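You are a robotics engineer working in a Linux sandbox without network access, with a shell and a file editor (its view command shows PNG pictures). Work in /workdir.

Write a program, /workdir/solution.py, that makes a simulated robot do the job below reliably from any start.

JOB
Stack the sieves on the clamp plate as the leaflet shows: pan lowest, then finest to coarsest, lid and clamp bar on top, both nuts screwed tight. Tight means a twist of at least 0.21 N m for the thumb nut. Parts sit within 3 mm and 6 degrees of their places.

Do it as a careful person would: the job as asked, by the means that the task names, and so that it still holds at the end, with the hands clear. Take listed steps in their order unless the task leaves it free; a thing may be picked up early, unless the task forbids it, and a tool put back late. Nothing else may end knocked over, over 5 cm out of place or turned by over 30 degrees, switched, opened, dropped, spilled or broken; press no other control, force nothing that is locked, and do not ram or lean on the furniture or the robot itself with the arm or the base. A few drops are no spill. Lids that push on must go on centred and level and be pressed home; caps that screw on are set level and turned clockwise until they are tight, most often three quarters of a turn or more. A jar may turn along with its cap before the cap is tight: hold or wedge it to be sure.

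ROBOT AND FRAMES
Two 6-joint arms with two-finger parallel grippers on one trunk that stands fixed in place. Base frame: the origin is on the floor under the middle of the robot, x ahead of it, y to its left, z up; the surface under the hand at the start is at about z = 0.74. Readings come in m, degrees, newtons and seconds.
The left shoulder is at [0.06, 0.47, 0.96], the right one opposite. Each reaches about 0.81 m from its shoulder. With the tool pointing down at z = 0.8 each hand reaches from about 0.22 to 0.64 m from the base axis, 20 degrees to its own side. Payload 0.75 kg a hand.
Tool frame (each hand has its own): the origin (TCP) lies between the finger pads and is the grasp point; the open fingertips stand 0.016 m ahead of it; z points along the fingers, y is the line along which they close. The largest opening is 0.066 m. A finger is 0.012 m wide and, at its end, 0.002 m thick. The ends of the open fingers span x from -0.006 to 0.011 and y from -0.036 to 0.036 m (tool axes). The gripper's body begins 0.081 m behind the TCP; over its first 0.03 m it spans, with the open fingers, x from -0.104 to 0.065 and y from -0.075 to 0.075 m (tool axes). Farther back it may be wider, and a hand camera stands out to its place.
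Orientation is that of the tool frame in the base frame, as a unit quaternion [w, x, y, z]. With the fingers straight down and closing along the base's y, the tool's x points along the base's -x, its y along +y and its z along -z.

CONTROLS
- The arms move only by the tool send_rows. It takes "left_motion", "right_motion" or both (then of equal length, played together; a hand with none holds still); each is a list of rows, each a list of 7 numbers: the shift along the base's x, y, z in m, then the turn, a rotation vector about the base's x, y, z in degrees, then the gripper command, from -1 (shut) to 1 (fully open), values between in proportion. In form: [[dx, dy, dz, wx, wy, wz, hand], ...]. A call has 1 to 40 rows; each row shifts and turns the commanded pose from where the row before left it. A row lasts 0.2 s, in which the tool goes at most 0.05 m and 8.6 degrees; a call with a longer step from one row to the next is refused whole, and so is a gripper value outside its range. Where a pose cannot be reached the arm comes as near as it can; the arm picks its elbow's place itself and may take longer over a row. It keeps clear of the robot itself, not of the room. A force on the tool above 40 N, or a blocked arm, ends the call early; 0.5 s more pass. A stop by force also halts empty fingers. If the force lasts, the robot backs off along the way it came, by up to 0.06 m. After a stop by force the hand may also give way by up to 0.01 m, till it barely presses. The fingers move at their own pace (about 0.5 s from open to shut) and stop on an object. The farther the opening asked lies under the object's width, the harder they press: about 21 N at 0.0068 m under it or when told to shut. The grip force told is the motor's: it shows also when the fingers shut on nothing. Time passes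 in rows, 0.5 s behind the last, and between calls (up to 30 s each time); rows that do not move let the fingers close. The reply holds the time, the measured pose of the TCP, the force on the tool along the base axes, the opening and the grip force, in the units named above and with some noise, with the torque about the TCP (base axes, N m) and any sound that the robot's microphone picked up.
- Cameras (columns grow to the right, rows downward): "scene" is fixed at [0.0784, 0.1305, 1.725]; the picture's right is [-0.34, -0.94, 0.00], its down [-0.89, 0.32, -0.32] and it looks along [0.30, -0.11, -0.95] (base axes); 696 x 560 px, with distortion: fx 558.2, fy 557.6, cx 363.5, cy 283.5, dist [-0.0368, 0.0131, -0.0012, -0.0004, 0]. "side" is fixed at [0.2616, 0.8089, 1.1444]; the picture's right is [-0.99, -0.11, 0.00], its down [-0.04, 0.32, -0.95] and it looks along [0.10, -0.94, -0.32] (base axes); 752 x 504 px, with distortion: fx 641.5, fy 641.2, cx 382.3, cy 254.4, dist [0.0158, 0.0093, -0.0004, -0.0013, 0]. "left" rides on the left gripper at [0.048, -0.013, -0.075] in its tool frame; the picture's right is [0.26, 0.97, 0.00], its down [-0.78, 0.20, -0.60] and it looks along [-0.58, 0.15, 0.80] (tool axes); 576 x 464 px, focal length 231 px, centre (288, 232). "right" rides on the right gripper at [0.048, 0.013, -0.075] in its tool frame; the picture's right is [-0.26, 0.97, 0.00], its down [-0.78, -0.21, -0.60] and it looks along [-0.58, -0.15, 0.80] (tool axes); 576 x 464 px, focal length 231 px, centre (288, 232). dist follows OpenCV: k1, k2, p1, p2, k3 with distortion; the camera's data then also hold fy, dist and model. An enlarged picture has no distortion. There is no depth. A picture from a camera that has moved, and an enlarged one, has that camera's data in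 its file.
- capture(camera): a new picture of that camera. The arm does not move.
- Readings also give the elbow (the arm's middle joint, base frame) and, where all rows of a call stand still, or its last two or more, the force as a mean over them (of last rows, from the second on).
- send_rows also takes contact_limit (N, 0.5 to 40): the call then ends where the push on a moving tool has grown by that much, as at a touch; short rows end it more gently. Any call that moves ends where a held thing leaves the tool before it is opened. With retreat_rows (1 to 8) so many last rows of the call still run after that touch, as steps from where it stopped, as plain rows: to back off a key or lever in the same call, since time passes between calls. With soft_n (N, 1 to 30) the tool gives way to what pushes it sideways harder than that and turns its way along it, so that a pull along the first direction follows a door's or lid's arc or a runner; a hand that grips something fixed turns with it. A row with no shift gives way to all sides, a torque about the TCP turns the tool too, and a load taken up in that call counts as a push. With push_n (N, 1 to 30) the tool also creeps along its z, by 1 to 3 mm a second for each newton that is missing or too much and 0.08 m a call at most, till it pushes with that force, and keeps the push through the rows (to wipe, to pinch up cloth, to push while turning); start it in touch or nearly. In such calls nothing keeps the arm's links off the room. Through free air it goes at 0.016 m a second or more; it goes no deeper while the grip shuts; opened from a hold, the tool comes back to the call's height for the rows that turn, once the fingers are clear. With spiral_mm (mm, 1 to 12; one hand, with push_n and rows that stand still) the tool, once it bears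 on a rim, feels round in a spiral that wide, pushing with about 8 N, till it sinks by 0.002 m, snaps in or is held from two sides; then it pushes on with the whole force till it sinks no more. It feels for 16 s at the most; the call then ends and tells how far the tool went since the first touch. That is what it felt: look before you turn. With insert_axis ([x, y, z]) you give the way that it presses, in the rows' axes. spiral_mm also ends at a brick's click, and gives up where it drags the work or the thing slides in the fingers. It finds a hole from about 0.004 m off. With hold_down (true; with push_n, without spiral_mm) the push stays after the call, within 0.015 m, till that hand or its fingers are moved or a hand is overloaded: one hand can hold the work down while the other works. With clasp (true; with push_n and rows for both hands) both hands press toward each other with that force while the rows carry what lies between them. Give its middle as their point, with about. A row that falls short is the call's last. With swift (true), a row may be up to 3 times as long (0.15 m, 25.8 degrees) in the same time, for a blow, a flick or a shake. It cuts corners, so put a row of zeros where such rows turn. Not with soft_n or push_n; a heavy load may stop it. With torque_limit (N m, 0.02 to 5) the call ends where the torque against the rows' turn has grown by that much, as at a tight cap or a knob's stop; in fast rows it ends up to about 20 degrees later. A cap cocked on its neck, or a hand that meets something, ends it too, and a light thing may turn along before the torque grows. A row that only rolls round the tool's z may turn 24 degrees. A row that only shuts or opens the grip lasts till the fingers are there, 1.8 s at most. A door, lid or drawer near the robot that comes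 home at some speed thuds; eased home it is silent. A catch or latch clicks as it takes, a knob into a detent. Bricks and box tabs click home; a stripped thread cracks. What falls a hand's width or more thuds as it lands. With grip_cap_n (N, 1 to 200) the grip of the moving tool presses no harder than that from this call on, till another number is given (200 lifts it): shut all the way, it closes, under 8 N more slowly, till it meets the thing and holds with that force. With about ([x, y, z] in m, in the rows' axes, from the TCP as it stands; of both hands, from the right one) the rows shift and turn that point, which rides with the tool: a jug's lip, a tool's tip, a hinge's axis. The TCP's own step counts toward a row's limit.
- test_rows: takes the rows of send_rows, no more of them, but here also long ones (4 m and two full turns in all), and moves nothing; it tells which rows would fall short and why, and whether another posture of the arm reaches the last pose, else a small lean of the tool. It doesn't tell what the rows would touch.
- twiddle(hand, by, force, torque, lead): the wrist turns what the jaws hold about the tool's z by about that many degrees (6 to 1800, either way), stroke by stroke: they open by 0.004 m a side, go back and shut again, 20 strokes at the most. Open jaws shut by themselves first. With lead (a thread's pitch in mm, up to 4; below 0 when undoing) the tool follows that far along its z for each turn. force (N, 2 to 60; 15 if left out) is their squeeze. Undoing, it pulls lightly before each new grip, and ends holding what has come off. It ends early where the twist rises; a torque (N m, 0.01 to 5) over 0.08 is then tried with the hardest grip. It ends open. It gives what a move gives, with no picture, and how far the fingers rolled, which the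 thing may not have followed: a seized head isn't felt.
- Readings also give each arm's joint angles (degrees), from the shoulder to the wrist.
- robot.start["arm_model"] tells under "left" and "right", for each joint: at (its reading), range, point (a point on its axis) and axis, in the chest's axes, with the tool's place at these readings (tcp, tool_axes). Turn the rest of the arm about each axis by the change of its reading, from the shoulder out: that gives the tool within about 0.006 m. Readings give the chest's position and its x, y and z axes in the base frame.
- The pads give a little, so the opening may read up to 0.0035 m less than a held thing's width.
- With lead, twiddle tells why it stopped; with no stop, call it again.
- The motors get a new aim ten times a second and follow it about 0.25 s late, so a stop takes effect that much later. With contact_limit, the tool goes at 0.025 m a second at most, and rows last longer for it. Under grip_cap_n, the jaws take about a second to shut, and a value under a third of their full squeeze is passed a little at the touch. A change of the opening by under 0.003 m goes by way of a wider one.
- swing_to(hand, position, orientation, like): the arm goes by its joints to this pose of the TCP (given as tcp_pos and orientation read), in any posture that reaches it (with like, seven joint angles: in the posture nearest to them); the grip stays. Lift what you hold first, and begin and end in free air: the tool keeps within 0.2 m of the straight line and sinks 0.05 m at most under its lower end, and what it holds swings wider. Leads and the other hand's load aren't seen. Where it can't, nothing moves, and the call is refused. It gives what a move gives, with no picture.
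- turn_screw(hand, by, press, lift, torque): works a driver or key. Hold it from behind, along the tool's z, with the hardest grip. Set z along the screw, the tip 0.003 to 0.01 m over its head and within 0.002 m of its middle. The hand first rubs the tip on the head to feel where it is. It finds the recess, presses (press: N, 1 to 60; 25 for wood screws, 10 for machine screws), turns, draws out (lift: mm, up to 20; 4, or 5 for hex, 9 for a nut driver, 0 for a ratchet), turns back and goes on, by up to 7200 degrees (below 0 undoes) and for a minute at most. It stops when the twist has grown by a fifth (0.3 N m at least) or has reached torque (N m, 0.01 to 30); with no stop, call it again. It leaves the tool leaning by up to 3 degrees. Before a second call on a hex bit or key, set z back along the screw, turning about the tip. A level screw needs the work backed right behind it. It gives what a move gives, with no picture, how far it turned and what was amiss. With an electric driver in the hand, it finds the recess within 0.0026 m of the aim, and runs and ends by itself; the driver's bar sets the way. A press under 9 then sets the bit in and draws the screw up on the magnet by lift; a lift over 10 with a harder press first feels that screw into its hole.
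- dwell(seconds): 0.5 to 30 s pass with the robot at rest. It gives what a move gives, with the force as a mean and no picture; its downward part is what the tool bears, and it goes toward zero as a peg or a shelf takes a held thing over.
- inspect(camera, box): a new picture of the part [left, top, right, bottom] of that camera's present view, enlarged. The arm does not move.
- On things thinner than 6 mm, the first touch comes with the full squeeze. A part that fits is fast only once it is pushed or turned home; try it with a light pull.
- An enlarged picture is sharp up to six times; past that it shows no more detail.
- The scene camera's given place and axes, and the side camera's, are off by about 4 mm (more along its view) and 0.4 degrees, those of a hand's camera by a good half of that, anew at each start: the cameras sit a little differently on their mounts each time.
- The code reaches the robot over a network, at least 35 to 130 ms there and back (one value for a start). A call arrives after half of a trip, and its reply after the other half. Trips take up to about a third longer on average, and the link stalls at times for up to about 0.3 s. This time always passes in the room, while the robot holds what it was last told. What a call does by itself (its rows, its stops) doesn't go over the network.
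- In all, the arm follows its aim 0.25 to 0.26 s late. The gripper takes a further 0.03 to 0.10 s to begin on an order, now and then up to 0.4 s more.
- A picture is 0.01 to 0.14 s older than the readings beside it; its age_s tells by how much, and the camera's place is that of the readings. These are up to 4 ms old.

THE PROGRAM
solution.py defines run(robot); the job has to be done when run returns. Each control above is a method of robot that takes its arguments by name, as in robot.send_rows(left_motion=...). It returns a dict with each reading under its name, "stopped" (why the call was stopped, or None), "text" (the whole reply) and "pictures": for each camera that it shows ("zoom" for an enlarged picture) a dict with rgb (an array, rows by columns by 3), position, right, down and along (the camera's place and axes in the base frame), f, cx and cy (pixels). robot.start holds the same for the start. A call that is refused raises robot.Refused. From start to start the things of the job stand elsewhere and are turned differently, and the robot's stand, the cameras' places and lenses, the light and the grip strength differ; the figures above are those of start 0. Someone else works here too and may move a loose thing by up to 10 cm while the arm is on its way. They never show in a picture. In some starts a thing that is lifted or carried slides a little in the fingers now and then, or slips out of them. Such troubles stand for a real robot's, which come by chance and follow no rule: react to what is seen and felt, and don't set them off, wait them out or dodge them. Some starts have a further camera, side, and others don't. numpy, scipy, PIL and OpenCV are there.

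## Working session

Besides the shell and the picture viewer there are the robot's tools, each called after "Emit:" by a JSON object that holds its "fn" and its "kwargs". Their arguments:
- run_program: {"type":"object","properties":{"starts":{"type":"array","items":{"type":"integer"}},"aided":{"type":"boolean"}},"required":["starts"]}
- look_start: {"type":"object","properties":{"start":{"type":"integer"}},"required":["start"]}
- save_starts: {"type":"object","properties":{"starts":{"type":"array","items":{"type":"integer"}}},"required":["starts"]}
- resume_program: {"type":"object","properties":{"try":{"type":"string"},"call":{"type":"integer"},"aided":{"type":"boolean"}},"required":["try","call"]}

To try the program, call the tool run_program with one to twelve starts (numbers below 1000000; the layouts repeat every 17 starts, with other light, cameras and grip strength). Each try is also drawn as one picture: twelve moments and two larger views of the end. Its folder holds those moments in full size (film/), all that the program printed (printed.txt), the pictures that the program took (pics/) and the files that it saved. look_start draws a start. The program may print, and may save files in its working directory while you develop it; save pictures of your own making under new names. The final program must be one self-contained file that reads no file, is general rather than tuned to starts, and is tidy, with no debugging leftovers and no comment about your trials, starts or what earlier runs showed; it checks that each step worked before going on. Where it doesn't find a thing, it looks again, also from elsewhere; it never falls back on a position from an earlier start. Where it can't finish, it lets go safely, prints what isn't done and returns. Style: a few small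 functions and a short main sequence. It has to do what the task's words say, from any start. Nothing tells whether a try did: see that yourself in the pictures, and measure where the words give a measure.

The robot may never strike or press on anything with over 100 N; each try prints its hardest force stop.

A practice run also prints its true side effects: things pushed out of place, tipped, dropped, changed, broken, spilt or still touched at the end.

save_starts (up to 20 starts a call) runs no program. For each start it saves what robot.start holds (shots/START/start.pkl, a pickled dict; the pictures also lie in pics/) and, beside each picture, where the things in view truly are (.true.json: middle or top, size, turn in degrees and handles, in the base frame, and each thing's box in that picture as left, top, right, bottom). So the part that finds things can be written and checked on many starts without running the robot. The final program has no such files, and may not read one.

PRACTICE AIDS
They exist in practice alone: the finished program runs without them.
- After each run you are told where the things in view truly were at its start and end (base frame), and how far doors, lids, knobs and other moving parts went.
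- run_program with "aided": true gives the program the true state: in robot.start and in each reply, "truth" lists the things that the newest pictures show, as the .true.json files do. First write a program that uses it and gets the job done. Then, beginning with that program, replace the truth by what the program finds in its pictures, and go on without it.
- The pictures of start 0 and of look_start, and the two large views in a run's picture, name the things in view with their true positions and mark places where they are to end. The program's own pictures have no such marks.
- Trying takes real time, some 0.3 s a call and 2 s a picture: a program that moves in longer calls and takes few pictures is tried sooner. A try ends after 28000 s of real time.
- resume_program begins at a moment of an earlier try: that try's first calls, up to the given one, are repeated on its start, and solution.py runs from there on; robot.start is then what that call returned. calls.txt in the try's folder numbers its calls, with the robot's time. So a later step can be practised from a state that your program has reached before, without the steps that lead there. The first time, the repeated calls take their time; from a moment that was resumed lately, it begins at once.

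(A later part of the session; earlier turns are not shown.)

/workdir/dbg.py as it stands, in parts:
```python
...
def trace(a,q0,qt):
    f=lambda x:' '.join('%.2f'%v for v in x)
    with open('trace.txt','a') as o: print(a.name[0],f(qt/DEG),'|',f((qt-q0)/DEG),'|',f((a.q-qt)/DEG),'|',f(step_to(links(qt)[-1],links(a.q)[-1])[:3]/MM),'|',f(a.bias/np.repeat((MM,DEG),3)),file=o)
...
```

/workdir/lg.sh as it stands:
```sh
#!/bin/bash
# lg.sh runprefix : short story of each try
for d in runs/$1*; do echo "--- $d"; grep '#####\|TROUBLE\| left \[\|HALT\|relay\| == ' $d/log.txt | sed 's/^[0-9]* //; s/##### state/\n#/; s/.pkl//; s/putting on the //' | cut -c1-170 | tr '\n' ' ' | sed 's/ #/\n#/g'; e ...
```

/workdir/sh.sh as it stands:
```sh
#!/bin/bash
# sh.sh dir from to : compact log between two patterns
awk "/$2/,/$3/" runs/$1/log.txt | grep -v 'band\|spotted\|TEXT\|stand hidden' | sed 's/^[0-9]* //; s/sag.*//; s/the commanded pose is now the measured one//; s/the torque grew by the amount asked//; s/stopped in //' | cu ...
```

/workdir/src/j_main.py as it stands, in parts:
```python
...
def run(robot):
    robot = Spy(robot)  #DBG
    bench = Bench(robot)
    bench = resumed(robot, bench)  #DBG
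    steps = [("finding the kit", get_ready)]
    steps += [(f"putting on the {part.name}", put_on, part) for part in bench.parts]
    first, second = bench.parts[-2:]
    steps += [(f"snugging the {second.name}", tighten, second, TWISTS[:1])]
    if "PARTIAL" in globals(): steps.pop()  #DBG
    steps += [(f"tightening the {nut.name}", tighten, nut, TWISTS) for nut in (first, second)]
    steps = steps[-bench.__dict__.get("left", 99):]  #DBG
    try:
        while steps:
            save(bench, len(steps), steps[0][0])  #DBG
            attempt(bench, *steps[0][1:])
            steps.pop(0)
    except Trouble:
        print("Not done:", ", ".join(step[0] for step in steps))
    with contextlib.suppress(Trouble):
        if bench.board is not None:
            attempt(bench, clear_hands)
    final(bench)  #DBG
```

```bash
cd /workdir; for d in runs/040_*; do echo "--- $d"; awk '/putting on the left nut/,0' $d/log.txt | grep '#####\|twist\|HALT\|TROUBLE\| gap \|stroke' | sed 's/^[0-9]* //; s/##### state[0-9]*.pkl/\n#/; s/t= None.*//; s/HALT stopped in row \([0-9]*\).*torque.*/T\1/; s/putting on the//; s/gap \[[^ ]* [^ ]* \([^ ]*\)\] counted /g\1\//' | cut -c1-150 | tr '\n' ' ' | sed 's/ #/\n#/g'; echo; done
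```

```text
--- runs/040_start102

#  left nut  stroke left 21 35.00000000000003 g6.6/7.5 g5.6/5.7 g3.7/4.0 g1.9/2.3 g0.4/0.9 
#  right nut  stroke right 27 20.0 g7.0/7.4 g5.3/5.6 g3.3/3.8 g1.7/2.0 g0.7/1.1 
# snugging the right nut  stroke right 27 20.0 twist 0.22 T5 g-0.4/1.1 
# tightening the left nut  stroke left 21 35.00000000000003 twist 0.22 T4 twist 0.28 TROUBLE something is in the left hand's way attempt>tighten><genexpr>>turn_nut>trim stroke left 22 35.00000000000003 twist 0.22 T4 twist 0.28 T6 twist 0.34 T7 g-0.4/0.9 
# tightening the right nut  stroke right 27 20.0 twist 0.22 T5 twist 0.28 T5 twist 0.34 T5 g-0.3/1.1 
# end t= 1553.7 21:29:21 
--- runs/040_start103

#  left nut  HALT stopped in row 5 (right hand): the held thing left the tool; the commanded pose is now the measured one [29.7, 29.2, 0.0, 112.4, -31.5, 56.4, 135 TROUBLE the left nut isn't in the fingers as it should be attempt>put_on>place>fetch>pick>check_hold stroke left 22 40.0 g6.8/7.5 g5.1/5.6 g3.6/3.8 g1.7/2.0 g0.4/0.9 
#  right nut  stroke right 27 15.0 g6.5/7.3 g4.2/5.5 g2.7/3.7 g1.1/1.9 g0.1/1.0 
# snugging the right nut  stroke right 27 15.0 twist 0.22 T3 g-1.0/1.0 
# tightening the left nut  stroke left 22 40.0 twist 0.22 T6 twist 0.28 T7 twist 0.34 T5 g-0.4/0.9 
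# tightening the right nut  stroke right 27 15.0 twist 0.22 T5 twist 0.28 T5 twist 0.34 T6 g-1.2/1.0 
# end t= 1457.3 21:26:49 
--- runs/040_start104

#  left nut  stroke left 25 30.0 g6.6/7.4 g5.3/5.7 g3.8/4.1 g2.1/2.4 g0.9/1.2 
#  right nut  stroke right 25 35.00000000000003 g7.5/7.4 g5.5/5.8 g4.2/4.1 g2.6/2.4 g1.5/1.2 
# snugging the right nut  stroke right 25 35.00000000000003 twist 0.22 T3 g-0.7/1.2 
# tightening the left nut  stroke left 25 30.0 twist 0.22 T6 twist 0.28 T6 twist 0.34 T7 g-0.3/1.2 
# tightening the right nut  stroke right 25 35.00000000000003 twist 0.22 T3 twist 0.28 T4 twist 0.34 T4 g-0.6/1.2 
# end t= 1676.3 21:37:17 
--- runs/040_start105

#  left nut  stroke left 19 35.00000000000003 g7.3/7.4 g5.4/5.9 g3.9/4.3 g2.5/2.8 g0.9/1.2 g0.7/0.9 
#  right nut  stroke right 17 35.00000000000003 g7.5/7.5 g5.9/5.8 g4.6/4.1 g2.9/2.5 g1.8/1.1 
# snugging the right nut  stroke right 17 35.00000000000003 twist 0.22 T6 g-0.3/1.1 
# tightening the left nut  stroke left 19 35.00000000000003 twist 0.22 T4 twist 0.28 T11 twist 0.34 T3 g-0.3/0.9 
# tightening the right nut  stroke right 17 35.00000000000003 twist 0.22 T7 twist 0.28 T7 twist 0.34 T7 g-0.4/1.1 
# end t= 1647.4 21:35:45 
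--- runs/040_start107

#  left nut  stroke left 20 35.00000000000003 g7.0/7.5 g5.3/5.8 g3.7/4.2 g2.3/2.5 g0.9/0.9 
#  right nut  stroke right 27 20.0 g6.6/7.4 g4.6/5.6 g3.0/3.7 g0.9/1.9 g0.1/1.0 
# snugging the right nut  stroke right 27 20.0 twist 0.22 T10 g-0.8/1.0 
# tightening the left nut  stroke left 20 35.00000000000003 twist 0.22 T2 twist 0.28 T3 twist 0.34 T4 g-0.5/0.9 
# tightening the right nut  stroke right 27 20.0 twist 0.22 T3 twist 0.28 T3 twist 0.34 T3 g-0.9/1.0 
# end t= 1543.3 21:30:10 
--- runs/040_start108

#  left nut  stroke left 16 45.0 g7.6/7.5 g6.0/5.7 g4.4/3.9 g2.4/2.0 g1.5/1.0 
#  right nut  stroke right 24 35.00000000000003 g7.1/7.5 g5.8/5.9 g4.2/4.3 g2.6/2.7 g1.0/1.1 
# snugging the right nut  stroke right 24 35.00000000000003 twist 0.22 T5 g-0.6/1.1 
# tightening the left nut  stroke left 16 45.0 twist 0.22 T10 twist 0.28 T5 twist 0.34 T7 g-0.0/1.0 
# tightening the right nut  stroke right 24 35.00000000000003 twist 0.22 T5 twist 0.28 T7 twist 0.34 T6 g-0.4/1.1 
# end t= 1623.4 21:36:10 
--- runs/040_start109

#  left nut  stroke left 19 35.00000000000003 g7.3/7.5 g5.6/6.0 g4.1/4.4 g2.8/2.8 g1.5/1.3 g1.2/1.0 
#  right nut  stroke right 19 40.0 g6.9/7.5 g5.8/5.9 g4.6/4.4 g3.2/2.8 g1.9/1.2 g1.6/0.9 
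# snugging the right nut  stroke right 19 40.0 twist 0.22 T4 g-1.1/1.1 
# tightening the left nut  stroke left 19 35.00000000000003 twist 0.22 T6 twist 0.28 T5 twist 0.34 T6 g-0.1/1.0 
# tightening the right nut  stroke right 19 40.0 twist 0.22 T5 twist 0.28 T5 twist 0.34 T5 g-1.0/1.1 
# end t= 1776.1 21:37:36 
--- runs/040_start110

#  left nut  stroke left 17 35.00000000000003 g7.2/7.5 g6.0/5.8 g4.1/4.2 g3.1/2.5 g1.8/1.1 
#  right nut  stroke right 21 40.0 g7.0/7.5 g5.6/5.7 g3.9/4.0 g2.1/2.3 g0.9/0.9 
# snugging the right nut  stroke right 21 40.0 twist 0.22 T3 g-0.9/0.9 
# tightening the left nut  stroke left 17 35.00000000000003 twist 0.22 T5 twist 0.28 T3 twist 0.34 T3 g-0.0/1.1 
# tightening the right nut  stroke right 21 40.0 twist 0.22 T7 twist 0.28 T8 twist 0.34 T3 g-0.9/0.9 
# end t= 1622.3 21:32:25 
--- runs/040_start111

#  left nut  stroke left 20 40.0 g7.1/7.5 g5.5/5.8 g4.1/4.2 g2.4/2.5 g1.0/0.9 
#  right nut  stroke right 27 20.0 g7.0/7.3 g4.7/5.5 g2.9/3.7 g1.3/1.9 g0.4/1.0 
# snugging the right nut  stroke right 27 20.0 twist 0.22 T3 g-0.5/1.0 
# tightening the left nut  stroke left 20 40.0 twist 0.22 T6 twist 0.28 T7 twist 0.34 T7 g-0.5/0.9 
# tightening the right nut  stroke right 27 20.0 twist 0.22 T2 twist 0.28 T3 twist 0.34 T4 g-0.6/1.0 
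# end t= 1494.8 21:29:44 
--- runs/040_start112

#  left nut  stroke left 21 40.0 g7.4/7.5 g5.2/5.7 g3.6/4.0 g1.8/2.3 g0.3/0.9 
#  right nut  stroke right 27 20.0 g6.8/7.3 g4.3/5.5 g2.6/3.7 g0.9/1.9 g-0.2/1.0 
# snugging the right nut  stroke right 27 20.0 twist 0.22 T6 g-0.6/1.0 
# tightening the left nut  stroke left 21 40.0 twist 0.22 T11 twist 0.28 T3 twist 0.34 T3 g-0.1/0.9 
# tightening the right nut  stroke right 27 20.0 twist 0.22 T3 twist 0.28 T7 twist 0.34 T7 g-0.9/1.0 
# end t= 1530.3 21:31:12 
--- runs/040_start32

#  left nut  stroke left 26 35.00000000000003 g7.4/7.4 g5.8/5.7 g4.2/4.0 g2.5/2.2 g1.6/0.9 
#  right nut  stroke right 25 35.00000000000003 g7.3/7.4 g5.9/5.8 g4.3/4.1 g2.9/2.4 g1.6/1.2 
# snugging the right nut  stroke right 25 35.00000000000003 twist 0.22 T5 g-0.5/1.2 
# tightening the left nut  stroke left 26 35.00000000000003 twist 0.22 T13 twist 0.28 T7 twist 0.34 T4 g0.1/0.9 
# tightening the right nut  stroke right 25 35.00000000000003 twist 0.22 T6 twist 0.28 T7 twist 0.34 T7 g-0.6/1.2 
# end t= 1674.3 21:34:21 
--- runs/040_start38

#  left nut  HALT the left arm fell short [31.5, 56.6, 0.0, 15.8, 28.8, 89.9, -50.5] [-7.8, 4.4, -1.0] TROUBLE the left arm fell short attempt>put_on>place>release>move>follow>send>halt TROUBLE the left nut is stuck attempt>put_on>place>fetch>pick>lift TROUBLE no hand can bring the left nut to its seat attempt>put_on>place>fetch TROUBLE no hand can bring the left nut to its seat attempt>put_on>place>fetch TROUBLE no hand can bring the left nut to its seat attempt>put_on>place>fetch TROUBLE no hand can bring the left nut to its seat attempt>put_on>place>fetch 
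# end  
```

```bash
cd /workdir; ./sh.sh 040_start38 'putting on the left nut' 'TROUBLE no hand' 70
```

```text
##### state523.pkl putting on the left nut t= None 21:03:19;== left nut 2.13 left 30
d105 0.73 [-2.6 0.0 2.4 2.9 6.1 -0.0] ERR thumb  [-1.6 -11.1 0.6] tilt 0.2/0
d106 0.76 [-0.4 0.3 0.2 0.5 -0.2 0.0] ERR thumb  [-2.0 -11.0 0.7] tilt 0.4/0;at grasp [0.1 0.8 -1.3 0.0 0.0 0.2];shut [-0.3 1.1 -1.9 -0.1 -0.1 0.1] 0.0284 32.8
d107 0.86 [1.6 -0.3 0.2 -0.3 -0.1 -0.0] ERR thumb  [-1.1 -10.9 0.3] tilt 0.4/0
d108 sight 0.69 [0.1 0.2 0.1 0.0 0.0 -0.0] vague 0.65 
d109 0.88 [-0.2 0.1 0.1 0.0 0.2 0.0] ERR thumb  [-0.1 -11.5 -0.0] tilt 1.2/1;above [0.4 0.7 7.9 0.1 0.0 0.1];[0.4 0.7 7.9];[-0.7 -0.4 8.3];[-0.5 -0.6 7.5];[0.6 -0.2 2.1];[0.5 -0.1 -0.1];start thread 50;HALT the left arm fell short [31.5, 56.6, 0.0, 15.8, 28.8, 89.9, -50.5] [-7.8, 4.4, -1.0];TROUBLE the left arm fell short attempt>put_on>place>release>move>follow>send>halt
d110 0.68 [-0.6 -0.0 2.4 -0.4 -0.0 -0.1];stand moved 0.662960486330337
d111 0.00 [-0.1 -0.0 -0.0 0.0 -0.0 0.0] ERR sieve  [67.6 59.7 -26.5] tilt 0.0/0
d112 0.57 [0.4 -1.1 -0.7 0.6 1.3 -0.0] ERR thumb  [-2.8 -10.5 -0.2] tilt 1.4/0
d113 0.56 [0.1 -5.4 -0.7 -14.3 1.5 0.4] ERR thumb  [-3.0 -10.3 0.4] tilt 2.3/0
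d114 0.45 [0.4 -6.8 -0.1 -21.7 -1.4 -0.8] ERR thumb  [-3.2 -8.6 2.8] tilt 10.4/0
d115 0.24 [0.5 -6.4 1.4 -8.6 -3.8 -4.1] ERR thumb  [-3.7 -8.5 5.5] tilt 38.7/0
d116 0.00 [0.0 -0.0 -0.0 -0.0 0.0 -0.0] ERR sieve  [61.8 -67.7 -26.5] tilt 0.0/0
d117 0.14 [3.7 -1.9 0.0 -0.1 0.1 0.0] ERR sieve  [-341.9 -38.1 -36.5] tilt 0.1/0;== left nut 2.24 left 35
d118 0.75 [-0.6 1.9 0.1 -0.3 -0.3 0.0] ERR thumb  [-1.1 -11.3 -0.0] tilt 0.3/0
d119 0.78 [0.1 -0.1 -0.2 0.0 0.1 0.0] ERR thumb  [-0.9 -11.4 -0.2] tilt 0.4/0;at grasp [-0.4 0.6 -1.3 0.1 0.1 0.0];shut [-1.1 0.6 -1.8 0.3 0.2 -0.1] 0.0287 33.0;TROUBLE the left nut is stuck attempt>put_on>place>fetch>pick>lift
d120 0.66 [-5.8 3.7 -0.1 -0.3 -0.0 4.9];stand moved 14.534895384329058
d121 0.65 [2.2 0.1 0.1 0.0 0.0 -0.0] ERR sieve  [63.1 60.8 -26.4] tilt 0.0/0
d122 0.57 [0.4 -1.1 -0.8 0.6 1.2 -0.0] ERR thumb  [-2.8 -10.5 -0.3] tilt 1.4/0
d123 0.56 [0.1 -5.3 -0.6 -14.2 1.4 0.4] ERR thumb  [-3.0 -10.2 0.5] tilt 2.3/0
d124 0.47 [-0.4 -7.7 -0.4 -24.7 1.1 0.8] ERR thumb  [-3.6 -9.1 2.6] tilt 7.4/0
d125 0.24 [-0.0 -5.8 1.4 -3.4 -1.5 -1.6] ERR thumb  [-3.7 -8.5 4.9] tilt 43.7/0;== left nut -0.7 left 10;relay -0.5045576740963376 None;TROUBLE no hand can bring the left nut to its seat attempt>put_on>place>fetch;
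```

```bash
cd /workdir; python3 - <<'P'
import numpy as np
L=[l.rstrip() for l in open('runs/040_start102/trace.txt')]
for i,l in enumerate(L[-75:-25]): print(l)
P
./lg.sh 040 | grep -v 'tighten\|snug' | cut -c1-220 | grep -i 'relay\|TROUBLE\|---'
```

```text
r 42.49 30.68 66.18 -4.74 64.57 1.51 | -0.18 0.40 -0.25 0.00 0.00 -0.00 | 0.14 -0.22 -0.16 -0.18 0.23 0.12 | -0.60 0.49 2.94 | -2.43 4.01 8.53 0.23 -1.27 -0.07
r 38.53 33.17 61.86 7.18 69.63 -35.16 | -4.09 2.71 -4.16 11.92 5.06 -36.68 | -0.12 0.63 -1.16 0.48 1.26 -0.01 | -0.21 0.61 -0.07 | -2.20 3.82 7.42 0.23 -1.19 -0.08
r 45.72 32.56 63.01 -14.80 68.52 32.23 | 7.34 -1.24 2.27 -21.98 -1.11 67.40 | 0.21 -0.62 1.30 -0.95 -1.57 0.97 | 0.63 0.13 0.31 | -2.01 3.28 7.48 0.29 -1.97 -0.09
r 38.53 33.17 61.86 7.18 69.63 -35.16 | -7.42 1.13 -2.25 21.98 1.11 -67.40 | 0.06 0.01 -0.14 -0.15 0.05 0.13 | 0.19 0.31 0.63 | -2.01 3.28 7.48 0.29 -1.97 -0.09
r 45.72 32.56 63.01 -14.80 68.52 32.23 | 7.07 -0.53 1.06 -21.98 -1.11 67.40 | 0.22 -0.89 1.85 -1.10 -2.22 0.79 | 0.73 0.13 0.31 | -2.19 3.00 6.92 0.33 -1.87 -0.04
r 38.53 33.17 61.86 7.18 69.63 -35.16 | -7.42 1.57 -3.10 21.98 1.11 -67.40 | -0.11 -0.45 0.78 0.16 -0.38 -0.16 | -0.91 -1.49 0.13 | -2.19 3.00 6.92 0.33 -1.87 -0.04
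r 45.72 32.56 63.01 -14.80 68.52 32.23 | 7.31 -0.19 0.45 -21.98 -1.11 67.40 | 0.29 -0.48 1.04 -0.91 -1.00 1.07 | -0.47 0.03 0.01 | -1.37 4.34 6.80 0.21 -1.88 -0.03
r 38.53 33.17 61.86 7.18 69.63 -35.16 | -7.47 1.13 -2.25 21.98 1.11 -67.40 | -0.05 0.15 -0.20 -0.12 -0.01 0.00 | 1.19 -0.19 -0.27 | -1.37 4.34 6.80 0.21 -1.88 -0.03
r 45.72 32.56 63.01 -14.80 68.52 32.23 | 7.19 -0.82 1.39 -21.98 -1.11 67.40 | 0.19 -0.26 0.77 -0.89 -1.13 0.51 | 1.13 0.43 -0.39 | -2.45 4.51 7.05 0.26 -1.77 0.02
r 38.53 33.17 61.86 7.18 69.63 -35.16 | -7.39 0.82 -1.80 21.98 1.11 -67.40 | 0.20 0.12 0.13 -0.16 -0.11 0.15 | -1.11 1.01 -1.97 | -2.45 4.51 7.05 0.26 -1.77 0.02
r 45.72 32.56 63.01 -14.80 68.52 32.23 | 7.13 -0.73 1.01 -21.98 -1.11 67.40 | 0.05 -0.09 0.69 -0.46 -1.11 0.51 | 1.23 0.43 -1.99 | -1.45 3.60 8.82 0.43 -1.82 -0.03
r 38.53 33.17 61.86 7.18 69.63 -35.16 | -7.33 0.74 -1.88 21.98 1.11 -67.40 | 0.04 0.39 -0.77 0.05 0.16 0.34 | 1.49 1.91 0.73 | -1.45 3.60 8.82 0.43 -1.82 -0.03
r 45.72 32.56 63.01 -14.80 68.52 32.23 | 7.12 -1.01 1.91 -21.98 -1.11 67.40 | 0.02 -0.60 1.19 -0.74 -1.96 -0.05 | 2.43 0.53 1.01 | -2.80 1.89 8.17 0.23 -1.77 0.21
r 38.53 33.17 61.86 7.18 69.63 -35.16 | -7.29 1.22 -2.43 21.98 1.11 -67.40 | -0.10 -0.17 0.23 0.20 0.02 -0.53 | -0.51 -0.79 0.33 | -2.80 1.89 8.17 0.23 -1.77 0.21
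r 45.72 32.56 63.01 -14.80 68.52 32.23 | 7.25 -0.40 0.84 -21.98 -1.11 67.40 | 0.21 -0.26 0.60 -0.90 -0.79 0.00 | 0.73 0.13 0.31 | -2.34 2.60 7.87 0.20 -1.82 -0.14
r 38.53 33.17 61.86 7.18 69.63 -35.16 | -7.36 0.92 -1.82 21.98 1.11 -67.40 | 0.24 0.30 -0.57 -0.11 0.38 0.49 | -0.71 2.11 0.13 | -2.34 2.60 7.87 0.20 -1.82 -0.14
r 45.72 32.56 63.01 -14.80 68.52 32.23 | 7.01 -0.93 1.66 -21.98 -1.11 67.40 | 0.26 -0.93 1.91 -1.11 -2.11 -0.49 | 0.13 -0.07 0.21 | -1.71 0.70 7.76 0.27 -1.95 0.02
r 38.53 33.17 61.86 7.18 69.63 -35.16 | -7.45 1.50 -3.00 21.98 1.11 -67.40 | -0.12 -0.27 0.59 -0.08 -0.26 -0.11 | -0.11 -1.99 -0.77 | -1.71 0.70 7.76 0.27 -1.95 0.02
r 45.72 32.56 63.01 -14.80 68.52 32.23 | 7.27 -0.32 0.46 -21.98 -1.11 67.40 | 0.17 -0.49 1.31 -0.98 -1.88 -1.24 | 1.53 0.63 -0.69 | -1.62 2.49 8.45 0.38 -1.93 0.05
r 38.53 33.17 61.86 7.18 69.63 -35.16 | -7.35 1.07 -2.36 21.98 1.11 -67.40 | 0.13 0.28 -0.78 0.00 0.31 -0.28 | 0.59 2.21 1.73 | -1.62 2.49 8.45 0.38 -1.93 0.05
r 40.24 18.46 85.30 1.83 57.92 -18.55 | -0.34 -12.32 19.75 0.76 -6.87 -2.24 | 0.42 -1.37 1.00 -0.78 -0.75 0.25 | -2.62 -0.47 6.61 | -2.15 0.50 6.90 0.30 -1.73 -0.34
r -14.27 -25.52 118.39 -3.84 88.20 -15.32 | -54.93 -42.61 32.09 -5.67 30.28 3.23 | 0.15 -0.54 -1.29 0.47 0.94 -0.24 | 1.19 2.00 8.73 | 0.21 0.93 0.94 0.12 -0.57 -0.65
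r -14.27 -25.52 118.39 -3.84 88.20 -15.32 | -0.15 0.54 1.29 0.00 0.00 -0.00 | -0.39 -0.14 -0.15 0.37 0.18 -0.25 | -0.41 -0.10 1.23 | -0.86 -0.87 -6.91 -0.09 0.31 -0.94
l -47.96 29.96 66.13 0.28 45.25 -5.23 | -64.94 58.45 -53.81 2.09 -39.57 -20.76 | -0.13 1.73 -0.70 -0.69 1.24 1.22 | -2.36 -2.06 -16.39 | -3.95 -2.29 4.04 1.14 -0.01 -0.15
l -47.96 29.96 66.13 0.28 45.25 -5.23 | 0.13 -1.73 0.70 0.00 0.00 -0.00 | 0.28 -0.13 0.17 -0.45 -0.15 0.41 | 1.24 1.44 0.51 | -1.83 -0.44 18.79 -0.42 -1.34 0.77
l -47.90 20.76 80.12 -0.16 40.40 -5.09 | -0.27 -9.05 13.68 -0.44 -4.85 0.14 | 0.20 -0.05 -0.37 -0.27 0.01 0.31 | 1.96 0.00 3.18 | -2.14 -0.80 18.66 -0.37 -1.36 0.77
l -47.64 29.80 66.47 -0.46 45.02 -4.58 | -0.06 9.02 -13.29 -0.30 4.62 0.52 | 0.06 -0.16 0.63 0.01 -0.20 -0.05 | -0.60 1.69 -2.49 | -3.90 -0.80 15.80 -0.05 -1.15 0.76
l -47.93 30.74 69.88 0.41 40.73 -5.40 | -0.40 0.98 2.95 0.88 -4.30 -0.82 | 0.22 -0.37 0.41 -0.34 -0.05 0.55 | 0.21 2.20 1.19 | -3.36 -2.32 18.04 -0.22 -1.33 0.67
l -47.85 30.73 69.91 0.41 40.73 -5.40 | -0.14 0.36 -0.37 -0.00 -0.00 0.00 | -0.00 -0.30 0.24 0.12 0.16 0.13 | -0.76 1.21 1.18 | -3.48 -3.51 17.40 -0.22 -1.32 0.75
l -54.36 35.84 61.01 23.56 53.73 -49.73 | -6.51 5.41 -9.14 23.15 13.01 -44.33 | -0.37 -0.02 0.88 1.13 -0.75 -1.03 | -1.56 -0.85 -3.51 | -3.29 -3.81 17.10 -0.27 -1.30 0.78
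l -54.60 35.56 61.83 23.56 53.73 -49.73 | 0.13 -0.26 -0.06 0.00 -0.00 -0.00 | 0.21 -0.15 -0.06 -0.14 -0.02 0.05 | 1.55 1.13 1.84 | -1.88 -3.05 20.26 -0.45 -0.81 0.77
l -54.32 35.83 61.01 23.56 53.73 -49.73 | 0.06 0.42 -0.76 -0.00 -0.00 0.00 | 0.19 -0.22 0.15 -0.04 -0.00 0.12 | 1.13 1.78 1.32 | -2.40 -3.42 19.65 -0.37 -0.80 0.71
l -42.23 33.19 65.75 -22.07 47.35 35.08 | 12.11 -2.43 4.62 -45.63 -6.38 84.81 | 0.10 0.59 -1.45 -0.30 1.67 -0.32 | -0.32 -1.20 1.32 | -2.75 -3.97 19.24 -0.36 -0.79 0.67
l -54.36 35.84 61.01 23.56 53.73 -49.73 | -12.21 2.08 -3.31 45.63 6.38 -84.81 | -0.25 0.15 -0.49 0.28 0.22 -0.02 | -0.66 -2.15 1.79 | -2.75 -3.97 19.24 -0.36 -0.79 0.67
l -42.23 33.19 65.75 -22.07 47.35 35.08 | 12.15 -2.68 4.90 -45.63 -6.38 84.81 | 0.27 0.52 -1.07 -1.12 1.13 0.69 | 0.28 -1.30 1.12 | -2.16 -2.04 17.63 -0.40 -0.50 0.84
l -54.36 35.84 61.01 23.56 53.73 -49.73 | -12.41 2.10 -3.98 45.63 6.38 -84.81 | 0.22 0.03 -0.16 0.07 0.20 -0.14 | 2.04 1.85 0.49 | -2.16 -2.04 17.63 -0.40 -0.50 0.84
l -54.39 35.93 60.84 23.56 53.73 -49.73 | -0.25 0.06 -0.02 -0.00 0.00 0.00 | 0.04 0.21 -0.20 -0.29 0.07 0.25 | 0.03 -0.54 -1.30 | -3.99 -3.71 17.18 -0.42 -0.51 0.48
l -42.23 33.19 65.75 -22.07 47.35 35.08 | 11.95 -2.97 5.14 -45.63 -6.38 84.81 | 0.28 0.58 -0.90 -0.93 1.25 -0.04 | -0.12 -0.30 -1.18 | -4.00 -3.58 17.51 -0.43 -0.56 0.50
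l -54.36 35.84 61.01 23.56 53.73 -49.73 | -12.35 2.12 -4.17 45.63 6.38 -84.81 | -0.18 -0.19 0.81 -0.06 -0.37 -0.13 | -2.86 -0.15 -3.11 | -4.00 -3.58 17.51 -0.43 -0.56 0.50
l -54.32 35.68 61.33 23.56 53.73 -49.73 | 0.22 0.03 -0.50 0.00 -0.00 -0.00 | 0.05 0.02 -0.26 0.37 -0.00 -0.54 | 1.77 0.16 2.03 | -1.42 -3.45 20.31 -0.54 -0.79 0.69
l -54.36 35.84 61.01 23.56 53.73 -49.73 | -2.78 3.54 -5.95 8.69 8.47 -18.25 | -0.89 0.43 -3.58 0.58 3.46 -0.37 | -2.96 -5.15 15.49 | -2.02 -3.50 19.62 -0.44 -0.69 0.54
l -54.78 37.29 58.08 23.56 53.73 -49.73 | 0.47 1.02 0.64 0.00 -0.00 -0.00 | -0.24 -0.57 -0.28 0.56 0.27 -0.20 | -0.68 -0.73 8.46 | 0.65 1.13 5.68 -0.63 -0.25 -0.13
l -54.53 35.80 61.02 23.56 53.73 -49.73 | 0.49 -0.91 3.22 0.00 0.00 0.00 | 0.15 -0.69 0.23 0.11 -0.27 -0.15 | 1.17 1.19 6.48 | 1.26 1.79 -1.93 -0.38 0.44 -0.11
l -55.26 21.58 79.86 25.65 49.29 -53.58 | -0.87 -13.53 18.61 2.09 -4.44 -3.85 | 0.15 -0.08 -0.52 0.43 0.05 -0.30 | 3.07 0.11 4.80 | 0.65 1.13 5.68 -0.63 -0.25 -0.13
l 16.80 -28.45 120.10 -1.79 84.84 15.48 | 71.91 -49.94 40.76 -27.45 35.56 69.06 | 0.98 -0.57 -1.88 -1.09 2.40 0.63 | -2.38 -0.79 12.09 | -2.11 1.04 1.35 -0.29 0.29 -0.43
l 16.80 -28.45 120.10 -1.79 84.84 15.48 | -0.98 0.57 1.88 -0.00 0.00 0.00 | -0.30 0.07 -0.47 -0.03 0.49 0.08 | 0.42 -1.19 2.19 | 0.03 1.75 -9.53 0.59 0.64 -0.66
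l -46.73 29.87 66.35 -4.46 45.15 3.03 | -63.23 58.24 -53.29 -2.67 -39.69 -12.45 | 0.40 1.11 0.11 -1.45 0.69 1.29 | -0.54 1.51 -14.05 | -0.11 2.13 -10.23 0.60 0.62 -0.54
l -46.73 29.87 66.35 -4.46 45.15 3.03 | -0.40 -1.11 -0.11 0.00 0.00 -0.00 | 0.13 0.09 0.27 0.05 -0.45 0.06 | 1.46 0.81 -2.05 | 0.37 0.77 2.42 -0.18 -0.94 -0.08
l -46.65 21.00 80.36 -4.96 40.07 3.60 | -0.17 -9.04 13.70 -0.50 -5.08 0.56 | -0.02 -0.15 -0.12 -0.12 -0.16 -0.06 | 0.18 -0.87 2.78 | -0.11 0.50 3.09 -0.18 -0.89 -0.12
l -46.50 30.04 66.68 -4.81 44.72 3.43 | 0.06 9.14 -13.61 0.15 4.65 -0.17 | 0.14 0.02 0.49 -0.25 -0.14 0.18 | -0.18 1.51 -3.48 | -0.27 1.28 0.59 0.19 -0.73 -0.17
--- runs/040_start102
--- runs/040_start103
--- runs/040_start104
#65 pan t= None 20:47:19 == pan 2.02 left 45 TROUBLE this is the fine sieve, not the pan attempt>put_on>place>fetch>pick>check_band == pan 2.03 right 45 left [0.3 -0.2 -0.5] 1.0 
#128 finest sieve t= None 20:50:17 == finest sieve 2.02 right 40 TROUBLE the finest sieve isn't where it was attempt>put_on>place>fetch>pick>look_at == finest sieve 1.99 right 40 left [-0.7 -0.7 0.2] 0.6 
--- runs/040_start105
--- runs/040_start107
--- runs/040_start108
#64 pan t= None 20:46:15 == pan 1.6 left 60 relay 1.7977747933854684 None TROUBLE this is the coarsest sieve, not the pan attempt>put_on>place>fetch>pick>check_band == pan 2.01 right 45 left [0.1 0.2 -0.1] 0.7 
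--- runs/040_start109
#63 pan t= None 20:46:05 == pan 1.12 left 50 relay 2.050885645483249 [[1.   0.   0.   0.39] left [0.2 0.0 0.1] 0.8 
--- runs/040_start110
#146 fine sieve t= None 20:49:50 == fine sieve 1.24 right 35 relay 1.9947489334162305 [[ 1.    0.    0.    0.5 ] left [-0.0 -0.3 0.5] 0.4 
--- runs/040_start111
--- runs/040_start112
--- runs/040_start32
--- runs/040_start38
#157 fine sieve t= None 20:49:54 == fine sieve 1.26 right 35 relay 2.0066524896826996 [[ 1.    0.    0.    0.45] left [1.0 0.3 0.5] 0.9 
#220 medium sieve t= None 20:52:37 == medium sieve 1.44 left 25 relay 2.031695827103285 [[1.   0.   0.   0.43] left [-0.8 -1.5 0.8] 0.3 
#523 left nut t= None 21:03:19 == left nut 2.13 left 30 HALT the left arm fell short [31.5, 56.6, 0.0, 15.8, 28.8, 89.9, -50.5] [-7.8, 4.4, -1.0] TROUBLE the left arm fell short attempt>put_on>place>release>move>follow>s
```

```bash
cd /workdir; python3 - <<'P'
import numpy as np,glob
np.set_printoptions(suppress=True,linewidth=200,precision=1)
for d in sorted(glob.glob('runs/040_*'))[:8]:
    for a in 'lr':
        R=[[np.array([float(x) for x in p.split()]) for p in l[1:].split('|')] for l in open(d+'/trace.txt') if l[0]==a]
        for p,r in zip(R,R[1:]):
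            if np.allclose(p[0][3:],r[0][3:],atol=.02) and abs(r[1][3:]).max()>1:
                print(d[-8:],a,'bias',p[4],'needed',p[4][:3]-r[3],'back %.0f'%-r[1][5], 'jmiss',r[2])
P
```

```text
start102 l bias [-1.4 -3.5 20.3 -0.5 -0.8  0.7] needed [1.5 1.7 4.8] back 18 jmiss [-0.9  0.4 -3.6  0.6  3.5 -0.4]
start102 l bias [-0.5  0.1  2.9 -0.  -0.9 -0.2] needed [0.1 1.5 4.2] back 24 jmiss [-0.3  0.4 -0.3  0.8  0.3 -0.6]
start102 l bias [ 0.6  1.4  4.2 -0.8 -0.1 -0.5] needed [ 1.4 -1.6  4.4] back 40 jmiss [ 0.1 -0.7  1.2  0.3 -0.5 -0.1]
start102 r bias [-0.7 -0.1  3.5  0.6 -0.1 -0.8] needed [-0.5  1.   4.4] back 20 jmiss [ 0.1 -0.   0.1 -0.4  0.1 -0.1]
start102 r bias [-1.1  0.4  2.3 -0.  -0.6 -0.7] needed [-0.   0.7  3.5] back 20 jmiss [-0.1 -0.1  0.3  0.3 -0.1 -0.4]
start103 l bias [ 4.1 -2.4 14.2 -0.5 -0.5  0.5] needed [0.9 1.4 3.4] back 35 jmiss [-0.4  0.9 -3.5  0.5  2.8  0. ]
start103 l bias [ 0.  -0.1  3.6 -0.8  0.1 -0.5] needed [ 1.5 -1.   4. ] back 37 jmiss [-0.  -0.3  0.5 -0.2 -0.   0.6]
start103 r bias [ 0.3  0.2  3.7  1.1  0.3 -1.5] needed [0.  0.  2.2] back 18 jmiss [-0.2 -0.2  0.2  0.8 -0.3 -0.6]
start103 r bias [ 0.7  0.3  3.7  0.7 -0.2 -1.6] needed [-0.8  0.   4.2] back 19 jmiss [-0.1  0.2 -0.1  0.2 -0.2 -0. ]
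start104 l bias [-1.7  3.1  6.5 -0.6 -0.5  1. ] needed [ 3.1 -0.4  4.3] back 31 jmiss [-0.5 -1.1  1.6  1.2  0.  -2.2]
start104 l bias [ 0.3 -0.9  2.4 -0.8 -0.1 -0.5] needed [-0.5 -0.7  2.6] back 36 jmiss [-0.   0.2 -0.3  0.2  0.2  0.1]
start104 r bias [ 0.1 -0.1  2.8  0.6 -0.3 -0.1] needed [ 1.1 -0.3  3.1] back 3 jmiss [-0.   0.   0.   0.2  0.2 -1. ]
start104 r bias [-1.1  0.3  2.2  0.1 -0.4 -0.8] needed [-3.9  0.5  2.4] back 16 jmiss [-0.1  0.3 -0.5 -0.3 -0.1  0.8]
start105 l bias [ 5.   7.8 13.7 -0.6 -0.7  0.4] needed [1.2 1.6 4.6] back 21 jmiss [ 0.6 -0.8 -0.3 -0.1  0.7  0.2]
start105 l bias [ 1.3  2.2  4.5 -0.3 -0.5 -0.6] needed [0.9 1.4 4.1] back 77 jmiss [-0.4  0.3 -0.3  1.6  0.7  0.3]
start105 r bias [-2.2  1.2  2.2  0.1 -0.3 -0.1] needed [-2.4 -0.7  1.7] back 33 jmiss [ 0.2  0.2 -0.5 -0.4  0.  -0.5]
start105 r bias [-1.2  1.6  3.5 -0.3 -1.1 -0.1] needed [-0.3  2.   2. ] back 36 jmiss [-0.1 -0.1 -0.   0.2  0.3  0.1]
start107 l bias [  1.4 -11.6  12.4  -0.7  -1.    0. ] needed [-1.9 -3.8  2.8] back 3 jmiss [-0.7  2.  -5.   1.3  3.2 -1.9]
start107 l bias [-1.5 -0.8  6.1 -0.2 -0.4 -1.4] needed [0.3 0.6 3.6] back 8 jmiss [-0.3 -0.1 -0.2  0.2  0.4  0.2]
start107 r bias [ 0.3  0.5  2.1  0.2 -0.7 -0.1] needed [ 1.  -0.6  1.9] back 3 jmiss [ 0.2 -0.3  0.6 -0.3 -0.8 -1.1]
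start107 r bias [-0.5  0.8  2.3  0.1 -1.2  0.1] needed [-0.7  0.3  2.2] back 6 jmiss [-0.  -0.2  0.4  0.1 -0.6 -0.7]
start108 l bias [ 0.6 -1.   6.4 -0.5 -1.   0.4] needed [ 0.  -0.7  6.9] back 81 jmiss [-0.7  1.1 -1.3  2.7  1.7 -2.2]
start108 l bias [ 0.9  0.2  4.2 -0.5 -0.9  0.9] needed [0.7 1.  5.5] back 29 jmiss [ 0.2  0.1 -0.  -0.8 -0.4  0. ]
start108 r bias [-1.  -0.   5.2  0.6 -0.3  0.2] needed [0.6 0.8 2.4] back 29 jmiss [-0.2 -0.4  0.2  0.6  0.4 -1.2]
start108 r bias [-2.  -0.2  5.8  0.1 -0.8  0.1] needed [-2.3 -0.1  7.1] back 33 jmiss [-0.  -0.1  0.5  0.1 -0.6  0.6]
start109 l bias [ 4.9  0.9 11.7 -0.4 -0.9  0.1] needed [-0.5  1.1  1.2] back 29 jmiss [ 0.1  0.7 -2.9  0.5  1.9  1. ]
start109 l bias [ 0.4  1.1  2.1 -0.8  0.   0. ] needed [0.7 2.  0.5] back 25 jmiss [-0.1  0.1 -0.5  0.   0.4 -0.4]
start109 r bias [ 0.6  1.8  3.2  0.6 -0.2 -0. ] needed [0.6 0.1 4.4] back 23 jmiss [ 0.   0.1  0.2  0.9 -0.5 -1.6]
start109 r bias [ 0.1  2.6  3.8  0.2 -0.9 -0.1] needed [-0.8  1.7  2.8] back 26 jmiss [ 0.   0.1 -0.3  0.1 -0.   0.1]
start110 l bias [ 2.9 -2.5  3.9 -0.3 -0.8  0.8] needed [0.8 2.1 1.3] back 17 jmiss [-0.5  1.2 -2.5  1.1  1.3 -1.1]
start110 l bias [-0.2  1.1  3.6 -0.5 -0.3 -0.2] needed [1.1 1.4 4.3] back 12 jmiss [-0.1  0.  -0.  -0.   0.3  0.1]
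start110 r bias [-0.8  0.7  3.6  1.3 -0.1 -0.6] needed [0.9 0.4 4.6] back 45 jmiss [ 0.  -0.2  0.5  0.5 -0.2 -0.1]
start110 r bias [-0.6  0.5  3.2  0.3 -0.6 -0.7] needed [-1.1  0.8  3.5] back 49 jmiss [-0.1  0.1 -0.1  0.4  0.2 -1.1]
```

```bash
cd /workdir; grep -h 'start thread' runs/039_*/log.txt runs/040_*/log.txt | awk '{print $4}' | sort -n | uniq -c | tr '\n' ';'; echo; for s in 32 109 103; do grep -v 'band\|TEXT' runs/040_start$s/log.txt | grep -B6 -A0 'TROUBLE' | cut -c1-200; grep spotted runs/040_start$s/log.txt | cut -c1-420; done; grep -c stalled runs/040_*/log.txt
```

```text
      2 20;      2 25;      4 30;      8 35;      7 40;      6 45;      3 50;      1 55;      1 65;      1 70;      5 75;      1 80;      2 85;
39 d049 locate 0.61 [1.6 -0.4 1.5 -0.4 -0.6 -0.2] ERR finest [-6.3 1.7 -0.2] tilt 16.8/17
39 d050 locate 0.60 [-0.4 -0.7 0.5 -1.2 -0.2 -0.1] ERR finest [-6.8 1.3 0.4] tilt 15.6/17
39 at grasp [-0.7 -0.1 -0.8 -0.1 0.0 -0.1]
39 shut [-0.3 -0.4 -0.6 -0.1 0.0 -0.1] 0.0027 33.4
40 d051 locate 0.67 [-0.4 -3.6 0.3 -2.7 1.0 0.3] ERR finest [-7.3 1.1 0.5] tilt 12.7/14
40 HALT stopped in row 11 (right hand): the held thing left the tool; the commanded pose is now the measured one [40.3, 33.4, 0.0, 82.6, -26.9, 60.3, 97.4] [-4.3, -4.8, -0.1]
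40 TROUBLE stopped in row 11 (right hand): the held thing left the tool; the commanded pose is now the measured one attempt>put_on>place>seat>travel>go>follow>send>halt
--
66 d095 locate 0.67 [-0.2 -1.1 2.2 0.7 0.2 -0.0] ERR coarse [-4.1 2.7 1.4] tilt 0.9/0
67 d096 locate 0.64 [0.1 0.3 0.3 -0.7 -0.3 0.0] ERR coarse [-4.1 3.2 1.8] tilt 0.3/0
67 at grasp [-0.4 -0.6 -0.5 -0.2 -0.1 -0.1]
67 shut [-0.0 -0.6 -0.3 -0.2 -0.2 0.0] 0.0022 32.8
67 d097 locate 0.68 [0.8 -1.5 -0.9 -1.0 -0.2 0.0] ERR coarse [-4.2 3.6 1.5] tilt 1.0/1
67 HALT stopped in row 9 (left hand): the held thing left the tool; the commanded pose is now the measured one [54.7, 12.9, 0.0, 106.7, -19.6, 40.0, 41.4] [-0.9, 1.4, -1.4]
67 TROUBLE stopped in row 9 (left hand): the held thing left the tool; the commanded pose is now the measured one attempt>put_on>place>seat>travel>go>follow>send>halt
13 spotted [('pan', [0.288, 0.169, 0.74]), ('finest sieve', [0.521, -0.304, 0.748]), ('fine sieve', [0.365, -0.131, 0.748]), ('medium sieve', [0.412, 0.281, 0.75]), ('coarse sieve', [0.321, -0.336, 0.743]), ('coarsest sieve', [0.432, 0.162, 0.749]), ('lid', [0.536, 0.27, 0.75]), ('clamp bar', [0.357, 0.009, 0.759]), ('left nut', [0.27, -0.0, 0.74]), ('right nut', [0.419, -0.33, 0.739])]
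48 spotted [('finest sieve', [0.5, -0.237, 0.749]), ('fine sieve', [0.365, -0.131, 0.748]), ('medium sieve', [0.412, 0.281, 0.75]), ('coarse sieve', [0.321, -0.336, 0.743]), ('coarsest sieve', [0.432, 0.162, 0.749]), ('lid', [0.536, 0.27, 0.75]), ('clamp bar', [0.357, 0.009, 0.759]), ('left nut', [0.27, -0.0, 0.74]), ('right nut', [0.419, -0.33, 0.739])]
74 spotted [('coarsest sieve', [0.349, 0.115, 0.75]), ('lid', [0.536, 0.27, 0.75]), ('clamp bar', [0.357, 0.007, 0.758]), ('left nut', [0.27, -0.0, 0.74]), ('right nut', [0.419, -0.33, 0.739])]
51 d056 locate 0.71 [0.4 -0.5 2.5 -0.1 -0.4 0.0] ERR fine s [-8.9 -8.7 1.3] tilt 0.4/0
52 d057 locate 0.66 [-0.1 0.2 0.2 0.1 0.1 -0.0] ERR fine s [-8.9 -8.5 1.4] tilt 0.2/0
52 at grasp [-0.4 -0.4 -0.1 0.1 0.0 -0.1]
52 shut [-0.3 -0.3 0.0 0.1 0.0 -0.1] 0.0029 32.7
52 d058 locate 0.66 [0.7 -2.8 0.3 -1.6 0.1 -0.0] ERR fine s [-9.2 -9.4 0.8] tilt 2.3/1
52 HALT stopped in row 2 (right hand): the held thing left the tool; the commanded pose is now the measured one [55.7, 48.2, 0.0, 62.7, -37.2, 83.3, 111.5] [-0.8, 0.4, 2.9]
52 TROUBLE stopped in row 2 (right hand): the held thing left the tool; the commanded pose is now the measured one attempt>put_on>place>seat>travel>go>follow>send>halt
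--
59 spotted [('fine sieve', [0.433, -0.127, 0.748]), ('medium sieve', [0.429, 0.326, 0.741]), ('coarse sieve', [0.604, -0.304, 0.748]), ('coarsest sieve', [0.604, 0.208, 0.747]), ('lid', [0.549, 0.312,
60 == fine sieve 1.72 left 45
60 d075 locate 0.63 [1.0 -0.3 2.4 0.6 -0.7 0.0] ERR fine s [-7.9 -8.4 0.8] tilt 0.6/0
61 d076 locate 0.58 [0.0 -0.2 -0.1 -0.3 0.2 -0.0] ERR fine s [-7.8 -8.5 0.7] tilt 0.2/0
61 at grasp [0.1 0.7 0.1 0.0 0.1 0.0]
61 shut [-0.4 0.5 0.2 0.1 0.2 0.1] 0.0037 33.1
61 TROUBLE the fine sieve isn't in the fingers as it should be attempt>put_on>place>fetch>pick>check_hold
12 spotted [('pan', [0.337, 0.203, 0.741]), ('finest sieve', [0.494, -0.361, 0.738]), ('fine sieve', [0.413, -0.143, 0.749]), ('medium sieve', [0.429, 0.326, 0.741]), ('coarse sieve', [0.604, -0.304, 0.749]), ('coarsest sieve', [0.604, 0.208, 0.747]), ('lid', [0.549, 0.312, 0.746]), ('clamp bar', [0.403, -0.003, 0.759]), ('left nut', [0.402, -0.259, 0.75]), ('right nut', [0.303, -0.15, 0.74])]
59 spotted [('fine sieve', [0.433, -0.127, 0.748]), ('medium sieve', [0.429, 0.326, 0.741]), ('coarse sieve', [0.604, -0.304, 0.748]), ('coarsest sieve', [0.604, 0.208, 0.747]), ('lid', [0.549, 0.312, 0.746]), ('clamp bar', [0.404, -0.003, 0.759]), ('left nut', [0.402, -0.259, 0.75]), ('right nut', [0.303, -0.15, 0.74])]
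69 spotted [('fine sieve', [0.436, -0.128, 0.748]), ('medium sieve', [0.429, 0.326, 0.741]), ('coarse sieve', [0.604, -0.304, 0.748]), ('coarsest sieve', [0.604, 0.208, 0.747]), ('lid', [0.549, 0.312, 0.746]), ('clamp bar', [0.404, -0.003, 0.759]), ('left nut', [0.402, -0.259, 0.75]), ('right nut', [0.303, -0.15, 0.74])]
63 == left nut 2.02 right 30
64 d089 locate 0.71 [-0.7 -1.2 2.4 -0.5 -0.9 0.0] ERR thumb  [-0.7 0.8 0.8] tilt 0.2/0
65 d090 locate 0.73 [-0.1 -0.6 -0.4 -0.4 0.8 -0.0] ERR thumb  [-0.7 0.3 0.5] tilt 1.0/0
65 at grasp [-0.5 -0.1 -0.4 0.1 0.1 0.0]
65 shut [-0.0 -0.3 0.1 -0.2 0.1 0.2] 0.029 33.2
65 HALT stopped in row 5 (right hand): the held thing left the tool; the commanded pose is now the measured one [29.7, 29.2, 0.0, 112.4, -31.5, 56.4, 135.5] [-0.7, -1.4, -0.3]
65 TROUBLE the left nut isn't in the fingers as it should be attempt>put_on>place>fetch>pick>check_hold
12 spotted [('pan', [0.413, 0.102, 0.749]), ('finest sieve', [0.553, -0.325, 0.748]), ('fine sieve', [0.391, -0.193, 0.748]), ('medium sieve', [0.297, 0.089, 0.742]), ('coarse sieve', [0.519, -0.207, 0.748]), ('coarsest sieve', [0.542, 0.092, 0.748]), ('lid', [0.506, 0.248, 0.748]), ('clamp bar', [0.362, -0.043, 0.759]), ('left nut', [0.406, -0.378, 0.738]), ('right nut', [0.303, -0.217, 0.741])]
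69 spotted [('left nut', [0.404, -0.379, 0.738]), ('right nut', [0.303, -0.217, 0.742])]
runs/040_start102/log.txt:1
runs/040_start103/log.txt:0
runs/040_start104/log.txt:1
runs/040_start105/log.txt:1
runs/040_start107/log.txt:1
runs/040_start108/log.txt:0
runs/040_start109/log.txt:0
runs/040_start110/log.txt:1
runs/040_start111/log.txt:2
runs/040_start112/log.txt:1
runs/040_start32/log.txt:0
runs/040_start38/log.txt:2
```

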